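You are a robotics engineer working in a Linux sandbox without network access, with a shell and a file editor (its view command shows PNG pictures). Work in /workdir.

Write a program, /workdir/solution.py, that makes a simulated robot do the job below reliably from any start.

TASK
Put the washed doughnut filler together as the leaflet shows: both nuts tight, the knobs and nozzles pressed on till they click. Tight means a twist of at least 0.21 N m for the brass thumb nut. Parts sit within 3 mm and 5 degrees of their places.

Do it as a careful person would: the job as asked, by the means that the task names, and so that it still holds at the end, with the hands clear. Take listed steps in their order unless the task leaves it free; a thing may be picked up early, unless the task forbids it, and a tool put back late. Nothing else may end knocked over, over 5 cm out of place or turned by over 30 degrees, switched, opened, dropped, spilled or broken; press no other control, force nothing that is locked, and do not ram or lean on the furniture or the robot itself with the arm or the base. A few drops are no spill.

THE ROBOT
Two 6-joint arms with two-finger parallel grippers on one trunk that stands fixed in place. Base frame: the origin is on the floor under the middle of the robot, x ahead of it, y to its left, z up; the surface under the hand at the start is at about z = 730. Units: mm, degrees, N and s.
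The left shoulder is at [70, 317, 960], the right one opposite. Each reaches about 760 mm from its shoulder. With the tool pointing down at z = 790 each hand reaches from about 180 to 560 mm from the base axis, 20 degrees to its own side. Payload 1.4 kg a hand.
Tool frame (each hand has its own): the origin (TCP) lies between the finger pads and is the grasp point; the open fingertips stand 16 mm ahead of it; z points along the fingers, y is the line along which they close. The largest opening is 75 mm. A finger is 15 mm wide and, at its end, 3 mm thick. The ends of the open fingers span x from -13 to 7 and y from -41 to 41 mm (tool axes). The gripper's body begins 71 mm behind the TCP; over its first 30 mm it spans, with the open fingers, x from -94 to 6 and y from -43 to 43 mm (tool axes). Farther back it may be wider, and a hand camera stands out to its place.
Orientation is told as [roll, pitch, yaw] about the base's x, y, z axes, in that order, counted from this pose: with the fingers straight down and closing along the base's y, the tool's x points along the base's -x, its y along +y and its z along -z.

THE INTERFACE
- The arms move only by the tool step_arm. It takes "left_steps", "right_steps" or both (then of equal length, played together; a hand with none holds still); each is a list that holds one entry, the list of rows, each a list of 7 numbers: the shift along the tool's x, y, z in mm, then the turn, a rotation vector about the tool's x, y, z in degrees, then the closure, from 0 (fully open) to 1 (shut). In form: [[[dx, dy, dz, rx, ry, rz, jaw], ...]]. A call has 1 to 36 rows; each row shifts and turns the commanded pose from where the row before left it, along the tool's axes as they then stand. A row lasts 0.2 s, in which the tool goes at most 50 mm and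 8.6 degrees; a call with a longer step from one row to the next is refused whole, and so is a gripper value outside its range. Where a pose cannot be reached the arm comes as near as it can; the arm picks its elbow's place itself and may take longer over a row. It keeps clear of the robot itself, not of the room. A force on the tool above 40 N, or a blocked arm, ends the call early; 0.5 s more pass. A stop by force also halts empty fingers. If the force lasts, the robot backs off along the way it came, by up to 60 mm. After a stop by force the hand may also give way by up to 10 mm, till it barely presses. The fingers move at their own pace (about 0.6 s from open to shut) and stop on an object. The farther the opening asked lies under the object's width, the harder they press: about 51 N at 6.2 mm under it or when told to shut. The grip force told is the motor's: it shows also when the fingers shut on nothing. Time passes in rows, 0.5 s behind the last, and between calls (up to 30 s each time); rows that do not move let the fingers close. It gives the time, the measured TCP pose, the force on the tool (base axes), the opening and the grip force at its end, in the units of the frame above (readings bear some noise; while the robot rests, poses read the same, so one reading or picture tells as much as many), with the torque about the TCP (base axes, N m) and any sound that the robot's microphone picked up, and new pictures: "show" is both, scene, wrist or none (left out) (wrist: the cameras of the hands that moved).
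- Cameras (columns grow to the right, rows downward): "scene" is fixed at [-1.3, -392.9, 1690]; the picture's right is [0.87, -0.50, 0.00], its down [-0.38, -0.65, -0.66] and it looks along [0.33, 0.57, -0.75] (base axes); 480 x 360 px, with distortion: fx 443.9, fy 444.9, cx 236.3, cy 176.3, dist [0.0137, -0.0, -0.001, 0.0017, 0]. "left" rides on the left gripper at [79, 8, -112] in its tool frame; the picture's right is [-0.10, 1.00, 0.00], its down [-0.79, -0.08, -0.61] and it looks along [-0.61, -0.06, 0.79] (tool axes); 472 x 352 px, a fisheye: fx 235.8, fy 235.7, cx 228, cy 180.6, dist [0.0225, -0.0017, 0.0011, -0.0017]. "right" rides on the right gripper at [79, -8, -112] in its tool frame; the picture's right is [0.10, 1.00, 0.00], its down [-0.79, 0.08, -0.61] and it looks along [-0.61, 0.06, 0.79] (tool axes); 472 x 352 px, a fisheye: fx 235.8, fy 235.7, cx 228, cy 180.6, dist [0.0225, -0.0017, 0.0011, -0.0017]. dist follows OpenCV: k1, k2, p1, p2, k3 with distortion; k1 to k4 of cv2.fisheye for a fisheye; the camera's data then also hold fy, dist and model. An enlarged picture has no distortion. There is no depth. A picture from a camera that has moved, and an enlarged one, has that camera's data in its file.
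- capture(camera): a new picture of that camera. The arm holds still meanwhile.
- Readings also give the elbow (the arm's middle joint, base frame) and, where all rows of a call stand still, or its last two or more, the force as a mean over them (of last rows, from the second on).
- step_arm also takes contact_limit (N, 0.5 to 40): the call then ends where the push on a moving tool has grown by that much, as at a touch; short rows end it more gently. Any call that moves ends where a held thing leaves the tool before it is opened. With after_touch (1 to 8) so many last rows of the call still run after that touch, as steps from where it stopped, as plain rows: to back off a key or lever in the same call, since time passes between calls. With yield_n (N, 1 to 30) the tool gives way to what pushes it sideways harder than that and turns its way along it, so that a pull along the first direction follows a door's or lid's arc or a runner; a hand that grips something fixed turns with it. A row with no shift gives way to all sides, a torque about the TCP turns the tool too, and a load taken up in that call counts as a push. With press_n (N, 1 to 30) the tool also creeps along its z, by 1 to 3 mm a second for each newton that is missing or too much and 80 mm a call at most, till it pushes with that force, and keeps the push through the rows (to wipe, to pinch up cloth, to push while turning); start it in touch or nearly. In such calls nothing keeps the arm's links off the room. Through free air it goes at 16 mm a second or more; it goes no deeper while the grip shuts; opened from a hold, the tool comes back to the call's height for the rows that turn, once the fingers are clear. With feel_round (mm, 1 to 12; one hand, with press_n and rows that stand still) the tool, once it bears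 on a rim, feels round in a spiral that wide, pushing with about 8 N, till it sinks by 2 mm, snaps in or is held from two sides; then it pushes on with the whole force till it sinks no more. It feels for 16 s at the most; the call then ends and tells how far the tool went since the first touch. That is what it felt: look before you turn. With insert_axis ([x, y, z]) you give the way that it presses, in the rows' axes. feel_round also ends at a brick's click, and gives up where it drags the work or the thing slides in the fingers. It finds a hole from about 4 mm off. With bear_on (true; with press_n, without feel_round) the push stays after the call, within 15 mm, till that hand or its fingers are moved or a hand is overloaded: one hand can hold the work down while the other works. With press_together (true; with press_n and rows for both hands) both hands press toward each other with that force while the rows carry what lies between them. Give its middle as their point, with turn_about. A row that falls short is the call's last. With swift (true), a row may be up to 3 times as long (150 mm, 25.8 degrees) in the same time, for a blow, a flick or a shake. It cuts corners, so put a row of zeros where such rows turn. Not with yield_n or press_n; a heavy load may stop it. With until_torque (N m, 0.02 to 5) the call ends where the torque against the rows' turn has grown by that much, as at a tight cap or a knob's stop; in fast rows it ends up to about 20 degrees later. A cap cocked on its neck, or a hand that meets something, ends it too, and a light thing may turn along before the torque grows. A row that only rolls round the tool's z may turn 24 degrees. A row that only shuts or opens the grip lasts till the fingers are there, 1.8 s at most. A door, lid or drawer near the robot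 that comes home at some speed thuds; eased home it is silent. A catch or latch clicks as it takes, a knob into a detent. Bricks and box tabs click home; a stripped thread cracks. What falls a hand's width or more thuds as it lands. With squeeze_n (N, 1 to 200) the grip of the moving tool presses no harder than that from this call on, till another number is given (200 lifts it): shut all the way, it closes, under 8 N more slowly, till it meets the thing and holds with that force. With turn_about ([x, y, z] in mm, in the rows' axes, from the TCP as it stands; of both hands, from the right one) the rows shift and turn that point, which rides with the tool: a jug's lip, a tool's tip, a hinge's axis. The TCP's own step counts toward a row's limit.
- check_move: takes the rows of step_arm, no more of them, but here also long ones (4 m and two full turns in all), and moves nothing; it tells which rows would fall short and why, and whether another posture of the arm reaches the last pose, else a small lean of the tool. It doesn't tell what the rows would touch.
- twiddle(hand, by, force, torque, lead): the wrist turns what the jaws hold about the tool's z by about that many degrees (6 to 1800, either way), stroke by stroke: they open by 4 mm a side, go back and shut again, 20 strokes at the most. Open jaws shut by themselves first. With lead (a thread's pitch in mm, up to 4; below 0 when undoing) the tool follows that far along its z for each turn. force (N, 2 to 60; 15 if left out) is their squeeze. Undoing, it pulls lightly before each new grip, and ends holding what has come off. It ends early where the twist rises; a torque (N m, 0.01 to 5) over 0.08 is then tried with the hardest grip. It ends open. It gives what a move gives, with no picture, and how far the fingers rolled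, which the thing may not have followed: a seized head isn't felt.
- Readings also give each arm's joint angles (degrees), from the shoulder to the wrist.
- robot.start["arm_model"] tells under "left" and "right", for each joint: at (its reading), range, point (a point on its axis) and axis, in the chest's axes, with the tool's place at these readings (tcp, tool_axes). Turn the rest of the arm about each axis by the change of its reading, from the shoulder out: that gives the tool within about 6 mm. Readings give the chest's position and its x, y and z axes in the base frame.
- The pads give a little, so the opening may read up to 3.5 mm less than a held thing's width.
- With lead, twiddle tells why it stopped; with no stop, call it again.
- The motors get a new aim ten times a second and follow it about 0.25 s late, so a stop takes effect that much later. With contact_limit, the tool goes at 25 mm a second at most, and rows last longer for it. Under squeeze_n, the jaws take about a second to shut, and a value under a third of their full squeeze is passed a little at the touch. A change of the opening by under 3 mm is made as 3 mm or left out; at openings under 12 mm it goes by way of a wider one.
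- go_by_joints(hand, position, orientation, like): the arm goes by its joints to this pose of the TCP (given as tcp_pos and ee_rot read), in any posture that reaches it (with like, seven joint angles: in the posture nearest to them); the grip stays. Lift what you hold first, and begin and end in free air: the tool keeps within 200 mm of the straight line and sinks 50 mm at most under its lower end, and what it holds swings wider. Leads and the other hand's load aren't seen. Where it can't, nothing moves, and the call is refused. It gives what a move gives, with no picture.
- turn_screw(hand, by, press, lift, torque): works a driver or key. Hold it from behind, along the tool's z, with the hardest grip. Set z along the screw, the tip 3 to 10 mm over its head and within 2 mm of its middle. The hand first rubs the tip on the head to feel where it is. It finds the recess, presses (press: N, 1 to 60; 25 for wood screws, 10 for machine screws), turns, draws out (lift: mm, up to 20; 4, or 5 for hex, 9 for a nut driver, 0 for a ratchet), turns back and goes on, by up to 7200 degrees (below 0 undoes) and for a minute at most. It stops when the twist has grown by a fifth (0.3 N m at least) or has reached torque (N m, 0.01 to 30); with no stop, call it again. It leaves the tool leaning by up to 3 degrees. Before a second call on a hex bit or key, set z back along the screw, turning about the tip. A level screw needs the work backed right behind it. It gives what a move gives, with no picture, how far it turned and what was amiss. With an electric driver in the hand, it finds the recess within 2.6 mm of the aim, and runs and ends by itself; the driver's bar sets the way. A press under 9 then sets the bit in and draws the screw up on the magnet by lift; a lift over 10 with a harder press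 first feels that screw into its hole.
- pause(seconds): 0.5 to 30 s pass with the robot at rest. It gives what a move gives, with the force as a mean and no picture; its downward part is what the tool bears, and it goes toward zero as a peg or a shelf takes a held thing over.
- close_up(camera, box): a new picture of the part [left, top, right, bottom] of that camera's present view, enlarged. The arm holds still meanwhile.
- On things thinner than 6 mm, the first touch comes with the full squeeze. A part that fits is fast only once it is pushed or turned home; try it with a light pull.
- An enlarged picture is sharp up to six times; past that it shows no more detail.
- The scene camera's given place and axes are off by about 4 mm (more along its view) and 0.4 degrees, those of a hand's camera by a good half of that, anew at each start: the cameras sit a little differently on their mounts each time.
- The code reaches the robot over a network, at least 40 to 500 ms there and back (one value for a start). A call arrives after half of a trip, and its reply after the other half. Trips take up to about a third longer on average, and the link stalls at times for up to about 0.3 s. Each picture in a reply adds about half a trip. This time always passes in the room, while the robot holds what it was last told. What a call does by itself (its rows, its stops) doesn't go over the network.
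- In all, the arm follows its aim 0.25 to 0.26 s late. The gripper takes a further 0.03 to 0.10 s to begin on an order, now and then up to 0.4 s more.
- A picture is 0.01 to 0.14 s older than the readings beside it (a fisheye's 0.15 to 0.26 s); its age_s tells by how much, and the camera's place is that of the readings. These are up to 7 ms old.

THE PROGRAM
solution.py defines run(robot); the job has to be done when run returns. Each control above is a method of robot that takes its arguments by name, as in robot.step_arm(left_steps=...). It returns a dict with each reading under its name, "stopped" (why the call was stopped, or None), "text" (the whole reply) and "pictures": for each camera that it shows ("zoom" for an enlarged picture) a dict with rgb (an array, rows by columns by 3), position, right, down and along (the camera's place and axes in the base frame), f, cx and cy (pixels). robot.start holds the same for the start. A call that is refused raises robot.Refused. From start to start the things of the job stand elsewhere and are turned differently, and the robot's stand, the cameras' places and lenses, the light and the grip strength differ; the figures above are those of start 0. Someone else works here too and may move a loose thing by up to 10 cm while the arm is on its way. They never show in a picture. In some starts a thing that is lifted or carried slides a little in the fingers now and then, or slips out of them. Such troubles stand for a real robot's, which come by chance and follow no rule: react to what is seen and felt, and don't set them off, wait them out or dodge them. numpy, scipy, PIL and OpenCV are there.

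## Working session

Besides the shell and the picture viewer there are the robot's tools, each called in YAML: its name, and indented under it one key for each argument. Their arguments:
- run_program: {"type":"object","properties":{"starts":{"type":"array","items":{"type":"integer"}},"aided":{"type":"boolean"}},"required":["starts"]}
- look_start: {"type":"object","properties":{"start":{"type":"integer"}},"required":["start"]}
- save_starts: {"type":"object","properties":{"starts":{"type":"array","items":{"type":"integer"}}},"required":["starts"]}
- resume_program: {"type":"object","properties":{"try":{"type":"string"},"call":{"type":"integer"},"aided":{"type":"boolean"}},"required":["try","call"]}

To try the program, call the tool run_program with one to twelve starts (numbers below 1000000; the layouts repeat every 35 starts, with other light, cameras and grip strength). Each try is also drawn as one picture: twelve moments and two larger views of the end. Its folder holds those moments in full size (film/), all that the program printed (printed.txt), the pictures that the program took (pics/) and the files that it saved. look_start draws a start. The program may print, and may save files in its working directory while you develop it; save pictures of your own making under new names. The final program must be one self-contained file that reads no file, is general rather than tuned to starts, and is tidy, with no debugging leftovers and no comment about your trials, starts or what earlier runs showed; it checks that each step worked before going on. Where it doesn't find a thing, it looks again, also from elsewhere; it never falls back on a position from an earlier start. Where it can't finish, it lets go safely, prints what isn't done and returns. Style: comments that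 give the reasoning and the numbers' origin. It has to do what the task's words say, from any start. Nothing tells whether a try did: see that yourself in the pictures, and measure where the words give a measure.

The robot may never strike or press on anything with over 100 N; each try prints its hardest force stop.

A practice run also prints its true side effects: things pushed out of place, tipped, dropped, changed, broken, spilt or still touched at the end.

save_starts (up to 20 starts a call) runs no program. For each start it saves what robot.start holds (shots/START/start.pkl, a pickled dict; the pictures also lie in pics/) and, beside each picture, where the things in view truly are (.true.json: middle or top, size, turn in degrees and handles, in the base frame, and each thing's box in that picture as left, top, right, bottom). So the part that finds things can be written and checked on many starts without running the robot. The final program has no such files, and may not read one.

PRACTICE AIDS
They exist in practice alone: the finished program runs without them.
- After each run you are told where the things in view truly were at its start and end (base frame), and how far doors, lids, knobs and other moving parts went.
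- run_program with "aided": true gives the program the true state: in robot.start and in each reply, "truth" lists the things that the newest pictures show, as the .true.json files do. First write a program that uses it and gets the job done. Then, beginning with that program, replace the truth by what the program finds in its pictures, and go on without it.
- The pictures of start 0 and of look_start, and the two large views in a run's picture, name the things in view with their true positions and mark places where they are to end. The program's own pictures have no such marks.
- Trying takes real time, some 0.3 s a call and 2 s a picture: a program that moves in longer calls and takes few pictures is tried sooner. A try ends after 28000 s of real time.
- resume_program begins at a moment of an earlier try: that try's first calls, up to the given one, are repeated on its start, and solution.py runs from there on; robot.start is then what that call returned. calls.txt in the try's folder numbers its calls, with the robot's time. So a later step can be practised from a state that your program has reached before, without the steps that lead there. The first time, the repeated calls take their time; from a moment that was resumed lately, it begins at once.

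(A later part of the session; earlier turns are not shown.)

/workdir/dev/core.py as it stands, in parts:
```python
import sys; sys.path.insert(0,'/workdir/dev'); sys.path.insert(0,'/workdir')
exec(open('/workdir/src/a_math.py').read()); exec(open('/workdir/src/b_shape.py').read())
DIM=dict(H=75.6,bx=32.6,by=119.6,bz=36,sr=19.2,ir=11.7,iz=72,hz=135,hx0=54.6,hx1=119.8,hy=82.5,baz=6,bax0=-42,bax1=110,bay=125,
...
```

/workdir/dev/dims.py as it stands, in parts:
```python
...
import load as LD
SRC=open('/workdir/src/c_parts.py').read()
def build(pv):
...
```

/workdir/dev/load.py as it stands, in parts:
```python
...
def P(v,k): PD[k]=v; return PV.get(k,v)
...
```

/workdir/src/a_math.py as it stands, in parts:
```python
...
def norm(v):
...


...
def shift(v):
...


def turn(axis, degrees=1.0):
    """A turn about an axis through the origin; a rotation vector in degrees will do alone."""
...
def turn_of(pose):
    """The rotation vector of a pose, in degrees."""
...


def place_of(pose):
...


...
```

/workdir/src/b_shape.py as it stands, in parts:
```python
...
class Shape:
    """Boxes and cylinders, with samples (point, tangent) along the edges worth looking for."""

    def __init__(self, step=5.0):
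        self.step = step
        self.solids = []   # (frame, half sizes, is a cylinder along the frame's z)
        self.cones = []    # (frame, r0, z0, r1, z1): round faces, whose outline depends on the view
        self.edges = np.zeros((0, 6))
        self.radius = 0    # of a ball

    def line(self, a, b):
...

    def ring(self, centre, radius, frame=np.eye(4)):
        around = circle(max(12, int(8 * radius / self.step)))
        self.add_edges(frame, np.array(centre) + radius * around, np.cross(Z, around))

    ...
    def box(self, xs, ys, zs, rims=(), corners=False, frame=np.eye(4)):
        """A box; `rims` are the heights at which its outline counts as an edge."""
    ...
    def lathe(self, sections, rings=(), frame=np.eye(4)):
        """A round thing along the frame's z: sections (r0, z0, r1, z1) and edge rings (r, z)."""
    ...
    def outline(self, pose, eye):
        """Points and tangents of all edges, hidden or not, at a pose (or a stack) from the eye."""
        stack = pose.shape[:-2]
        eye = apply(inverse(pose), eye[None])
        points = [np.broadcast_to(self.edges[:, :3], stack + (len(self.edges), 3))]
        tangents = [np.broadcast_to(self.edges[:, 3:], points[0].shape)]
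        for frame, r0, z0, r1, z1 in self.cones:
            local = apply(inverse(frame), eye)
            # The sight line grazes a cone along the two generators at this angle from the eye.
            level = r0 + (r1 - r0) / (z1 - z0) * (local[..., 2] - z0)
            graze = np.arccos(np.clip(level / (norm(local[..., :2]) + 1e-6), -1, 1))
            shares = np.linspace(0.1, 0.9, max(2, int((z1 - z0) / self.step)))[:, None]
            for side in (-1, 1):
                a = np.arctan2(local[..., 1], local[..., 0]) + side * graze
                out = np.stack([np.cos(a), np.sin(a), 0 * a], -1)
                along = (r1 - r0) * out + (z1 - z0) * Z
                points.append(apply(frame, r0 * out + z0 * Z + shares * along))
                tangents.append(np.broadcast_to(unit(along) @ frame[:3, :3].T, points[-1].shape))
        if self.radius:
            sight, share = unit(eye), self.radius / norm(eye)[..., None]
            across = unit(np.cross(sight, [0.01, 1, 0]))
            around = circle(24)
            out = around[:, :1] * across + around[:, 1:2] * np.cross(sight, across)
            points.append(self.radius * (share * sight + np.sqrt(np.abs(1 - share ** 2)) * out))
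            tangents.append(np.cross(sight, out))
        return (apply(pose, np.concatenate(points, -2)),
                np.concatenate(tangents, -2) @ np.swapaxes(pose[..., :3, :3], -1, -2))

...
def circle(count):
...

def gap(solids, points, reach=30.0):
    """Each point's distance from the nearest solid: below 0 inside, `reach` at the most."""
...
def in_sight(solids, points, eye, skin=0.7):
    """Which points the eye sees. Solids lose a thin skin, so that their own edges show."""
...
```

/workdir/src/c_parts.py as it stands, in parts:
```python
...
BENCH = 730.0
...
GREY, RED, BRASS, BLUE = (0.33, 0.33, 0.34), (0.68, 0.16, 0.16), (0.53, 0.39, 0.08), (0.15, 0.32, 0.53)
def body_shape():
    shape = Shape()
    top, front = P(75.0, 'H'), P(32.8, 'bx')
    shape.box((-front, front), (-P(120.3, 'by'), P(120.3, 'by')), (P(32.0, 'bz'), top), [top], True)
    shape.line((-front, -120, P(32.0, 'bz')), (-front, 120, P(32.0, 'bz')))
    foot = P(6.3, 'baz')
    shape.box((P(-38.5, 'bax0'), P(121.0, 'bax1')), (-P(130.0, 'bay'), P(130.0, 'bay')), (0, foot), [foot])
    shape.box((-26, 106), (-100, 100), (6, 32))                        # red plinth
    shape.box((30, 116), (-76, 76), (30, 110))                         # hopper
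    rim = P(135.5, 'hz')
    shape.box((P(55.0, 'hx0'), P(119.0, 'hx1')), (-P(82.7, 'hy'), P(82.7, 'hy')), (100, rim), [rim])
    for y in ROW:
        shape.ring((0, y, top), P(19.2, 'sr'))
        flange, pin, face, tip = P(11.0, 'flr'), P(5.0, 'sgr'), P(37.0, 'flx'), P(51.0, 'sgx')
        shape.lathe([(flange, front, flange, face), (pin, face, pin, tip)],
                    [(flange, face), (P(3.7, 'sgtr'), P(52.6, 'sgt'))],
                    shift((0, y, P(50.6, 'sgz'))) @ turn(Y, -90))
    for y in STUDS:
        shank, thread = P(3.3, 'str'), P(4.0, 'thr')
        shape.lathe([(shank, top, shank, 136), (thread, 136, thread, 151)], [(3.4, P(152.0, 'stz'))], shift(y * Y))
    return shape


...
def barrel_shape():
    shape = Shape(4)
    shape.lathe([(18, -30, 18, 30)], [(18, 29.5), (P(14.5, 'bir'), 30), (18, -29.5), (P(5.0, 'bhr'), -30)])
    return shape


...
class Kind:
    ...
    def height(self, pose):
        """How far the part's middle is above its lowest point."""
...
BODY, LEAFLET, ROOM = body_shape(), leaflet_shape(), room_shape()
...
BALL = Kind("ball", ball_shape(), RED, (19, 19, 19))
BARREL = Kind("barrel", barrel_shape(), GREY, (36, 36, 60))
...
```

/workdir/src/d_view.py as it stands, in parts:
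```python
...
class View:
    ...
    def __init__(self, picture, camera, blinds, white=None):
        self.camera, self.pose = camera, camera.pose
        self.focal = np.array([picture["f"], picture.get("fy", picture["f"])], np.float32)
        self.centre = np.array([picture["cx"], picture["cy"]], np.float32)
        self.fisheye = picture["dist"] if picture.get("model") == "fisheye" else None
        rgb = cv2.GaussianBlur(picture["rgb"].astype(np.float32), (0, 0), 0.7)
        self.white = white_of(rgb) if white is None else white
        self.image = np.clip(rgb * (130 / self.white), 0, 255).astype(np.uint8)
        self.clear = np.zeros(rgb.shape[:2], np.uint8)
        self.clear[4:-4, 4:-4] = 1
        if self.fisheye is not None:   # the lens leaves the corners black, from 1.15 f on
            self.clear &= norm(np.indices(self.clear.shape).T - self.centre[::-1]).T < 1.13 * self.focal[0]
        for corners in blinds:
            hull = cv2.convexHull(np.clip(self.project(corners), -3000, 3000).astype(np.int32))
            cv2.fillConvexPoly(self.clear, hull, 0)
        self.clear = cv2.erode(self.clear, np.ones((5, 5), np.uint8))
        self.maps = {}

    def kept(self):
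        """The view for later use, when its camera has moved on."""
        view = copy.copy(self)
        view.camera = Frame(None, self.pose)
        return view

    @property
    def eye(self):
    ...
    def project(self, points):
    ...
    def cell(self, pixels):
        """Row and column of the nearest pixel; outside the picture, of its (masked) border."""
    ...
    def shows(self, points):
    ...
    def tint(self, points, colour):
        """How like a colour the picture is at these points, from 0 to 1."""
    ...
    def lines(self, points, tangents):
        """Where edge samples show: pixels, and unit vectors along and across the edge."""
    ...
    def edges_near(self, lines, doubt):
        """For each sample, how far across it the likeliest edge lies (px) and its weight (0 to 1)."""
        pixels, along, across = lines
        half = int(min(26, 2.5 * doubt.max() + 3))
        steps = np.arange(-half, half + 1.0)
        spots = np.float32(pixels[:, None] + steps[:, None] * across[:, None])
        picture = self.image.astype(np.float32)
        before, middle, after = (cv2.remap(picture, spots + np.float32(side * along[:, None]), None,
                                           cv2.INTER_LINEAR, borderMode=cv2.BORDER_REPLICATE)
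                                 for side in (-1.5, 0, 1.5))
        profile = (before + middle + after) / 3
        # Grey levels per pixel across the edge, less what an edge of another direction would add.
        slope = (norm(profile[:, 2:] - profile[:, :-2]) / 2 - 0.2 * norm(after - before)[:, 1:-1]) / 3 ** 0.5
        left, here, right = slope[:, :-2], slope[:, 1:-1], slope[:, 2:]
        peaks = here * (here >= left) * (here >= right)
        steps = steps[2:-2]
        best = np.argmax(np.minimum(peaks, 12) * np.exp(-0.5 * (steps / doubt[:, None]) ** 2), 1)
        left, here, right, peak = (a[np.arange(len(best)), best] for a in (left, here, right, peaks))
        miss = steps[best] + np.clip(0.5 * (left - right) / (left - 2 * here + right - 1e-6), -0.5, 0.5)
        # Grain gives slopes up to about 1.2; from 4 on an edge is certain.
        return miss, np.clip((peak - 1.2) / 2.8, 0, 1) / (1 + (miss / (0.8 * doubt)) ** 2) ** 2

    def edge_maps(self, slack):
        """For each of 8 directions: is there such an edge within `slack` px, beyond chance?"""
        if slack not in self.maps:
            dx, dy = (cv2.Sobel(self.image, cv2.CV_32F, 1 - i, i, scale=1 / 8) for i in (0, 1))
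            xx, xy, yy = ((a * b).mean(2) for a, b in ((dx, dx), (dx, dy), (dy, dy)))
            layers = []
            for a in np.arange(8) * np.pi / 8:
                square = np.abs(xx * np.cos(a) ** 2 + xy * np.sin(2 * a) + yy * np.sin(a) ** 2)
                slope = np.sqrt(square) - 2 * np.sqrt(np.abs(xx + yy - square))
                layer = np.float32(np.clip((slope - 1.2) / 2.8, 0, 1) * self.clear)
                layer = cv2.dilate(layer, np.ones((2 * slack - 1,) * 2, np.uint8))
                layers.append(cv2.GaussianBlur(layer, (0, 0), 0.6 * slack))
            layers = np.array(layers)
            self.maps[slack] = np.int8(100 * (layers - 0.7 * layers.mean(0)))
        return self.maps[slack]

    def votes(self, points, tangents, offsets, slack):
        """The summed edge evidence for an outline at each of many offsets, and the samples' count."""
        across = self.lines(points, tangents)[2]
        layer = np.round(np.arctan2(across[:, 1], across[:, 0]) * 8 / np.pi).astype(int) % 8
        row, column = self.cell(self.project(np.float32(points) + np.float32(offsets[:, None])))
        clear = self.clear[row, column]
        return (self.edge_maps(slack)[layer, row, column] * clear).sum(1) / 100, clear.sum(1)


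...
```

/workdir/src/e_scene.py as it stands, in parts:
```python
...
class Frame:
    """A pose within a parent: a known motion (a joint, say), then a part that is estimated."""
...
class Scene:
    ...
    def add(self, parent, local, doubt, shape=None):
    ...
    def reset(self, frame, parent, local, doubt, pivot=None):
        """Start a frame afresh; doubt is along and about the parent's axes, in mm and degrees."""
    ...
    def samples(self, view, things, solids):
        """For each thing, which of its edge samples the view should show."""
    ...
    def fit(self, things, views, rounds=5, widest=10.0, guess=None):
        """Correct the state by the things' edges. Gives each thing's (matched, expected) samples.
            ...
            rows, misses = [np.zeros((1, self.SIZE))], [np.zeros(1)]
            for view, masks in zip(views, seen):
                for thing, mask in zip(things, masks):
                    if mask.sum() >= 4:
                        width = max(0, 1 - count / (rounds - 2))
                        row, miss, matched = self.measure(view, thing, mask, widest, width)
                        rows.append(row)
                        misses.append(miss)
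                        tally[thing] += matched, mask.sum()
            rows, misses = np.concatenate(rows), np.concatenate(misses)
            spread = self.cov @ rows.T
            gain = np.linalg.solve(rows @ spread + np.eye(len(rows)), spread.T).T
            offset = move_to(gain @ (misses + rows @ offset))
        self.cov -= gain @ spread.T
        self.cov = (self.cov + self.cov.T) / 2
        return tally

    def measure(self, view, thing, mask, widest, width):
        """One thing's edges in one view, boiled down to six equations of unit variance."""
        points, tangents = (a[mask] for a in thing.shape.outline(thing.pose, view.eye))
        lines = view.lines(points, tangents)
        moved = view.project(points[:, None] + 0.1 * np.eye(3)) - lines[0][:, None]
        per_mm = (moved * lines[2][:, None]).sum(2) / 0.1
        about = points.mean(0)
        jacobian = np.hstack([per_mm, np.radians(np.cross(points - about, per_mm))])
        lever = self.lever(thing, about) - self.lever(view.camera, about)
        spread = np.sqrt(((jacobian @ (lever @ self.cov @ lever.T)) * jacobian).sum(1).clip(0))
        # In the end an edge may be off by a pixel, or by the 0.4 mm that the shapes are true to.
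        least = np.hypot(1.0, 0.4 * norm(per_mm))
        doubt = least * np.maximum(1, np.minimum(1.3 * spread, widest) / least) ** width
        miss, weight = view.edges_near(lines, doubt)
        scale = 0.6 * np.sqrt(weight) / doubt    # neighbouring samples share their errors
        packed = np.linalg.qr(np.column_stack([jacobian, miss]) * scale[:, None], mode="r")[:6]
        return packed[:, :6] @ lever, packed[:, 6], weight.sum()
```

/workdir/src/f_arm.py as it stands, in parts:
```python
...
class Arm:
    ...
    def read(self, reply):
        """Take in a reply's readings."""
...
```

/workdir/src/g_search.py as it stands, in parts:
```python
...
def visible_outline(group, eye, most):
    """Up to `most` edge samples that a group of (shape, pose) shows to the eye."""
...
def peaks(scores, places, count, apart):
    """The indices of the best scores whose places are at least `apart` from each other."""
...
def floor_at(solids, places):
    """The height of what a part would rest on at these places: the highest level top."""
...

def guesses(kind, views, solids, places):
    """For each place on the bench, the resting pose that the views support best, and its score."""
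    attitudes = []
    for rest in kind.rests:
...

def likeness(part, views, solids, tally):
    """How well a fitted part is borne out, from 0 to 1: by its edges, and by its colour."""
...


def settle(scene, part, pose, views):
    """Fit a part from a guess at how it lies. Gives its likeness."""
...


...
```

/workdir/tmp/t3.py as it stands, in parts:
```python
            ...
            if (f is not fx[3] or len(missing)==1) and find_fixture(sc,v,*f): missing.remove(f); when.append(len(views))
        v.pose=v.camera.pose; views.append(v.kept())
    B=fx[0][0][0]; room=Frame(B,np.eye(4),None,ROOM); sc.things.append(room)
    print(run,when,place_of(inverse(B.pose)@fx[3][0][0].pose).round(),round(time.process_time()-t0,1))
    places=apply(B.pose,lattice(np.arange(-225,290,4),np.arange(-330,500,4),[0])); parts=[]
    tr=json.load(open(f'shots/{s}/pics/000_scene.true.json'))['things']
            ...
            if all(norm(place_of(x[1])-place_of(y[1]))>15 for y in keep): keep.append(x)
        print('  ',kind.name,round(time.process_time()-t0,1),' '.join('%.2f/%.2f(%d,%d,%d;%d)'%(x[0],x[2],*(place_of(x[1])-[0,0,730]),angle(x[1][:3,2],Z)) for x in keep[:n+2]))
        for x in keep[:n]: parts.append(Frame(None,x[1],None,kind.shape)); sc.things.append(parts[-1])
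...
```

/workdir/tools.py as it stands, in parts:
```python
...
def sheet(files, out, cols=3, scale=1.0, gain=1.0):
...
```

View /workdir/tmp/s.png

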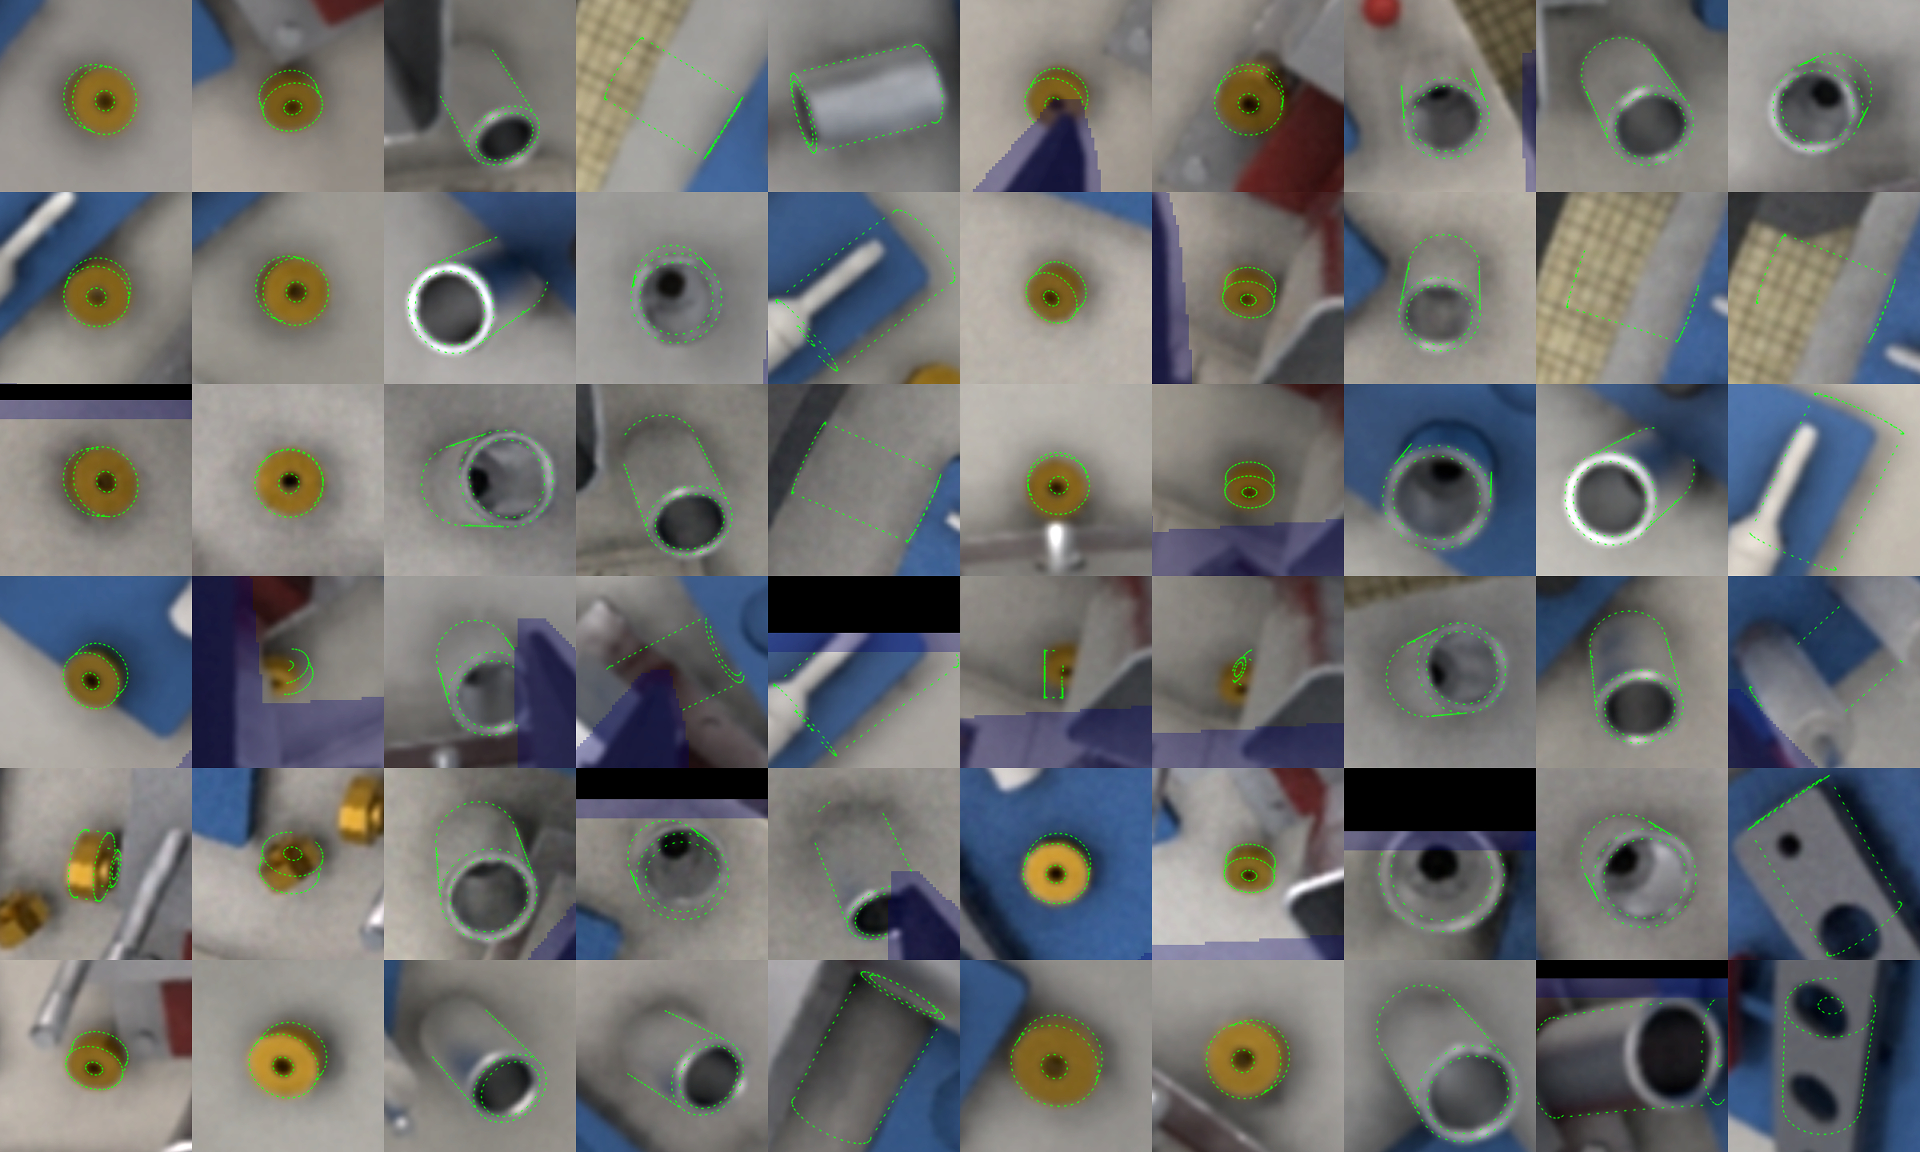

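```bash
cd /workdir; python - <<'E'
p='src/b_shape.py'; s=open(p).read()
s=s.replace('''    def __init__(self, step=5.0):
        self.step = step
''','''    def __init__(self, step=5.0, side_step=None):
        self.step, self.side_step = step, side_step or step
''')
s=s.replace("max(2, int((z1 - z0) / self.step)))","max(2, int((z1 - z0) / self.side_step)))")
s=s.replace('''    def ring(self, centre, radius, frame=np.eye(4)):
        around = circle(max(12, int(8 * radius / self.step)))''','''    def ring(self, centre, radius, frame=np.eye(4), count=None):
        around = circle(count or max(12, int(8 * radius / self.step)))''')
open(p,'w').write(s)
p='src/c_parts.py'; s=open(p).read()
s=s.replace('''    shape = Shape(4)
    shape.lathe([(18, -30, 18, 30)], [(18, 29.5), (P(14.5, 'bir'), 30), (18, -29.5), (P(5.0, 'bhr'), -30)])
''','''    """The wall mirrors the bench and hardly shows, so most samples go to the rim and the hole."""
    shape = Shape(5, 6)
    shape.lathe([(18, -30, 18, 30)])
    for r, z, count in (P(17.8, 'bor'), 29.6, 24), (P(14.5, 'bir'), 30, 40), (18, -29.5, 20), (P(5.5, 'bhr'), -30, 20):
        shape.ring(z * Z, r, count=count)
''')
s=s.replace('''    shape = Shape()
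    shape.box((-225, 500), (-1100, 560), (-40, 0))
''','''    shape = Shape(12)
    shape.box((-225, 500), (-1100, 560), (-40, 0))
    shape.line((-225, -450, 0), (-225, 540, 0))
''')
open(p,'w').write(s)
p='src/d_view.py'; s=open(p).read()
s=s.replace('''    def kept(self):
        """The view for later use, when its camera has moved on."""
        view = copy.copy(self)
        view.camera = Frame(None, self.pose)
        return view
''','''    def kept(self, outlines):
        """The view for a later search, blind to the edges that known things account for."""
        view = copy.copy(self)
        view.camera, view.maps, view.fresh = Frame(None, self.pose), {}, self.clear.copy()
        for points, tangents, step in outlines:
            ends = self.project(points[:, None] + 0.6 * step * tangents[:, None] * [[-1], [1]])
            cv2.polylines(view.fresh, np.round(ends).astype(np.int32), False, 0, 4)
        return view
''')
s=s.replace("        self.maps = {}\n","        self.fresh, self.maps = self.clear, {}\n")
s=s.replace('''                layer = np.float32(np.clip((slope - 1.2) / 2.8, 0, 1) * self.clear)
''','''                layer = np.float32(self.strength(slope) * self.fresh)
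''')
s=s.replace('''        # Grain gives slopes up to about 1.2; from 4 on an edge is certain.
        return miss, np.clip((peak - 1.2) / 2.8, 0, 1) / (1 + (miss / (0.8 * doubt)) ** 2) ** 2
''','''        return miss, self.strength(peak) / (1 + (miss / (0.8 * doubt)) ** 2) ** 2

    def strength(self, slope):
        """0 for a slope that the picture's grain may give, 1 for one that is surely an edge."""
        return np.clip((slope - self.grain) / (1 + self.grain), 0, 1)
''')
s=s.replace('''        self.clear = np.zeros(rgb''','''        self.grain = 0.4 + 1.5 * np.percentile(norm(np.diff(rgb[::3], axis=1) * 130 / self.white), 35) / 3 ** 0.5
        self.clear = np.zeros(rgb''')
s=s.replace('''        clear = self.clear[row, column]
''','''        clear = self.fresh[row, column]
''')
s=s.replace('''    def votes(self''','''    def busy(self, points):
        """How much unexplained edge there is within some 10 px of each point."""
        if "busy" not in self.maps:
            self.maps["busy"] = cv2.blur(self.edge_maps(2).max(0).clip(0).astype(np.uint8), (21, 21))
        return self.maps["busy"][self.cell(self.project(points))] / 100

    def votes(self''')
open(p,'w').write(s)
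p='src/e_scene.py'; s=open(p).read()
s=s.replace('''                        tally[thing] += matched, mask.sum()
''','''                        tally[thing] += matched
''')
s=s.replace('''        return packed[:, :6] @ lever, packed[:, 6], weight.sum()
''','''        fresh = view.fresh[view.cell(lines[0])]
        return packed[:, :6] @ lever, packed[:, 6], (weight @ fresh, fresh.sum())

    def kept(self, view, things):
        outlines = [(*(a[mask] for a in thing.shape.outline(thing.pose, view.eye)), thing.shape.step)
                    for thing, mask in zip(things, self.samples(view, things, self.solids()))]
        return view.kept(outlines)
''')
open(p,'w').write(s)
p='src/g_search.py'; s=open(p).read()
a=s.index('def guesses'); b=s.index('def likeness')
s=s[:a]+'''def attitudes_of(kind):
    """The ways a part may lie, as (turn, whether it leans on something)."""
    ways = []
    for rest in kind.rests:
        upright = kind.is_round and abs(rest[2, 2]) > 0.5
        ways += [(turn(Z, yaw) @ rest, False) for yaw in ([0] if upright else np.arange(0, 180, 15))]
    if kind.is_round and kind is not BALL:
        ways += [(turn(Z, yaw) @ turn(Y, tilt), True)
                 for tilt, step in ((25, 45), (63, 24)) for yaw in range(0, 360, step)]
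    return ways


def guesses(kind, views, solids, places):
    """For each place, the level and the leaning pose that the views support best, with scores."""
    floor = floor_at(solids, places)
    middles = np.column_stack([places[:, :2], floor + kind.size.min() / 2 + 0.3 * np.ptp(kind.size)])
    room = gap(solids, middles, 12)
    seen = np.array([(room > 0.3 * kind.size.min()) & view.shows(middles) & (norm(middles - view.eye) < 620)
                     for view in views])
    for row, view in zip(seen, views):
        row[row] = in_sight(solids, middles[row], view.eye)
    tints, busy = (np.sum(seen * values, 0) / np.maximum(seen.sum(0), 1) for values in (
        [view.tint(middles, kind.colour) for view in views], [view.busy(middles) for view in views]))
    wanted = (tints > (0.15 if (kind.colour == GREY).all() else 0.35)) & (busy > 0.04)
    scores, poses = np.zeros((2, len(places))), shift([places, places])
    tiles = (places[:, :2] // 80) @ [1000, 1]
    for tile in np.unique(tiles[wanted]):
        cells = np.flatnonzero(wanted & (tiles == tile))
        middle = middles[cells].mean(0)
        merit = [row[cells].mean() / norm(view.eye - middle) ** 2 for row, view in zip(seen, views)]
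        chosen = [i for i in np.argsort(merit)[-4:] if merit[i]]
        for attitude, leans in attitudes_of(kind):
            spots = np.column_stack([places[cells, :2], floor[cells] + kind.height(attitude)])
            if leans:   # its low end is then on the bench
                spots[:, 2] = BENCH + kind.height(attitude)
            total = np.zeros((2, len(cells)))
            for i in chosen:
                outline = visible_outline([(kind.shape, shift(middle) @ attitude)], views[i].eye, 40)
                total += views[i].votes(*outline, spots - middle, 2) * seen[i, cells]
            score, row = total[0] / (total[1] + 20), int(leans)
            better = score > scores[row, cells]
            scores[row, cells[better]], poses[row, cells[better]] = score[better], shift(spots[better]) @ attitude
    return scores, poses


'''+s[b:]
a=s.index('def settle')
s=s[:a]+'''LEVEL, LEANING = (3, 3, 1, 1, 1, 8), (4, 4, 4, 10, 10, 10)    # doubts about a guess


def settle(scene, part, pose, doubt, views):
    """Fit a part from a guess at how it lies. Gives its likeness."""
    solids, middle = scene.solids([part]), place_of(pose)
    views = sorted((view for view in views if view.shows(middle)),
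                   key=lambda view: norm(view.eye - middle) + 300 * (not in_sight(solids, middle, view.eye)))[:5]
    scene.reset(part, None, pose, doubt)
    return likeness(part, views, solids, scene.fit([part], views, 6, 3)[part])


def find_part(scene, part, views, places, tries):
    """Where such a part may lie, as (likeness, pose, doubt), the likeliest first."""
    scores, poses = guesses(part.kind, views, scene.solids([part]), places)
    apart, found = 0.7 * part.kind.size.min(), []
    for i in peaks(scores.max(0) - 0.1, places, tries, apart):
        near = np.flatnonzero(norm(places - places[i]) < apart)
        for row, doubt, credit in (0, LEVEL, 1), (1, LEANING, 0.85):   # a free fit flatters
            j = near[scores[row, near].argmax()]
            if scores[row, j] > 0.6 * scores[:, i].max():
                for pose in [poses[row, j], poses[row, j] @ turn(X, 180)][:len(part.kind.rests)]:
                    found.append((credit * settle(scene, part, pose, doubt, views), part.pose, doubt))
    return sorted(found, key=lambda item: -item[0])


'''
open(p,'w').write(s)
p='tmp/t3.py'; s=open(p).read()
s=s.replace("v.pose=v.camera.pose; views.append(v.kept())","""if fx[0] not in missing and not any(t.shape is ROOM for t in sc.things): room=sc.add(fx[0][0][0],np.eye(4),(5,1,.3,0,0,.7),ROOM); sc.things.append(room)
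        v.pose=v.camera.pose; views.append(sc.kept(v,sc.things) if sc.things else v.kept([]))""")
s=s.replace("B=fx[0][0][0]; room=Frame(B,np.eye(4),None,ROOM); sc.things.append(room)","B=fx[0][0][0]")
s=s.replace("print(run,when,","print(run,when,place_of(room.local)[0].round(1),turn_of(room.local)[2].round(1),round(v.grain,1),")
s=s.replace("'%.2f/%.2f(%d,%d,%d;%d)'%(x[0],x[2],","'%.2f%s(%d,%d,%d;%d)'%(x[0],'L'*(x[2] is LEANING),").replace("np.arange(-225,290,4)","np.arange(-215,290,4)").replace("n+4)","n+5)").replace(">15 for",">kind.size.min()*.8 for").replace("keep[:n+2]","keep[:n+(2 if kind is BARREL else 1)]")
open(p,'w').write(s)
E
(python tmp/t3.py tmp/s.png 009_start{1,2,4,7} 006_start{3,5} > tmp/o1.txt 2>&1 &  python tmp/t3.py tmp/s2.png 009_start{8,11,12,16} 006_start{10,13} > tmp/o2.txt 2>&1; wait); cat tmp/o1.txt tmp/o2.txt | grep -v ball;  python -c "
from tools import sheet
sheet(['tmp/s.png','tmp/s2.png'],'tmp/s.png',cols=2,scale=.7)"
```

```text
009_start1 [0, 0, 1, 4] -0.6 0.1 1.2 [237. 108.  -0.] 7.9
   nut 2.0 0.62(284,188,8;0) 0.50(571,146,7;0)
   barrel 15.5 0.54L(695,154,31;38) 0.30(310,379,17;89) 0.29L(540,672,31;16) 0.26L(608,421,29;17) 0.17(462,336,127;90)
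009_start2 [0, 0, 1, 1] 0.3 0.1 1.2 [213. -48.   0.] 7.4
   nut 2.5 0.61(443,92,7;0) 0.52(307,147,7;0)
   barrel 14.3 0.44(290,415,29;0) 0.39(274,276,29;0) 0.28(595,539,29;0) 0.19L(297,582,28;65) 0.18(268,11,29;89)
009_start4 [0, 0, 1, 1] -1.1 0.3 1.8 [238. -65.   0.] 6.3
   nut 1.9 0.64(297,259,8;0) 0.57(251,154,8;0)
   barrel 15.5 0.42(251,343,30;0) 0.36(561,477,29;0) 0.33(577,349,29;0) 0.32L(364,-109,27;123) 0.28L(414,-102,26;121)
009_start7 [0, 0, 0, 1] -0.1 0.1 1.1 [242. -53.   0.] 6.8
   nut 2.6 0.68(541,0,19;0) 0.39L(576,236,15;70)
   barrel 15.7 0.51(348,286,30;0) 0.30(671,0,18;89) 0.30(666,71,17;90) 0.25L(384,-95,27;58) 0.24L(329,-93,26;121)
006_start3 [0, 0, 11, 11] -0.9 -0.0 2.1 [205. -53.   0.] 7.1
   nut 2.4 0.35(538,121,14;89) 0.29L(572,87,14;122)
   barrel 13.7 0.46(415,382,30;0) 0.40L(607,337,35;33) 0.36(283,597,30;0) 0.29(544,678,29;0) 0.25L(664,90,36;23)
006_start5 [0, 1, 1, 3] 0.2 0.2 1.3 [217. -96.   0.] 5.6
   nut 1.3 0.58(248,265,8;0) 0.52(536,137,7;0) 0.21(521,140,14;90)
   barrel 13.8 0.39L(369,429,32;59) 0.37(614,37,17;90) 0.28(414,667,29;0) 0.27L(620,63,36;21) 0.24(525,664,29;0)
009_start8 [0, 0, 1, 1] 2.5 0.1 1.4 [259.  -3.   0.] 6.6
   nut 2.1 0.65(516,91,7;0) 0.38(424,111,13;0)
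   barrel 16.1 0.45(267,239,29;0) 0.37(153,561,29;0) 0.37(518,363,30;0) 0.30L(168,-101,31;70) 0.29L(426,317,28;68)
009_start11 [0, 0, 1, 5] -1.1 0.1 1.8 [243.  40.   0.] 8.1
   nut 2.0 0.53(571,-18,7;0) 0.51(607,180,7;0)
   barrel 14.7 0.36(260,604,29;0) 0.35(658,151,18;89) 0.25(286,339,30;0) 0.20L(473,-67,27;118) 0.17L(312,-87,23;121)
009_start12 [0, 0, 1, 1] -0.7 0.3 1.3 [235. -51.   0.] 6.8
   nut 2.2 0.56(353,335,8;0) 0.51(608,221,7;0)
   barrel 15.3 0.44(587,229,17;89) 0.44(312,444,30;0) 0.44(375,499,49;0) 0.31L(347,659,33;15) 0.17(457,228,128;90)
009_start16 [0, 0, 0, 1] -1.1 -0.0 1.6 [240.  29.   0.] 7.2
   nut 1.1 0.34(615,248,13;90) 0.25(629,256,14;90)
   barrel 15.3 0.40(603,332,17;90) 0.39L(422,-49,29;114) 0.34(369,653,29;0) 0.33(236,367,30;0) 0.33(667,202,17;90)
006_start10 [0, 4, 4, 8] -2.5 0.0 1.9 [253. -10.   0.] 7.1
   nut 2.3 0.69(308,29,19;0) 0.66(510,124,7;0)
   barrel 14.1 0.46(481,444,28;0) 0.41(266,168,30;0) 0.41L(420,410,34;23) 0.28L(410,-47,36;27) 0.19(324,5,29;90)
006_start13 [0, 0, 8, 9] -0.5 -0.1 1.2 [198. -51.   0.] 5.8
   nut 2.0 0.59(273,165,8;0) 0.58(350,237,8;0)
   barrel 13.7 0.42(263,422,29;0) 0.36L(427,433,32;64) 0.33L(318,-4,26;125) 0.30L(614,111,33;32) 0.29L(476,0,30;123)
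```

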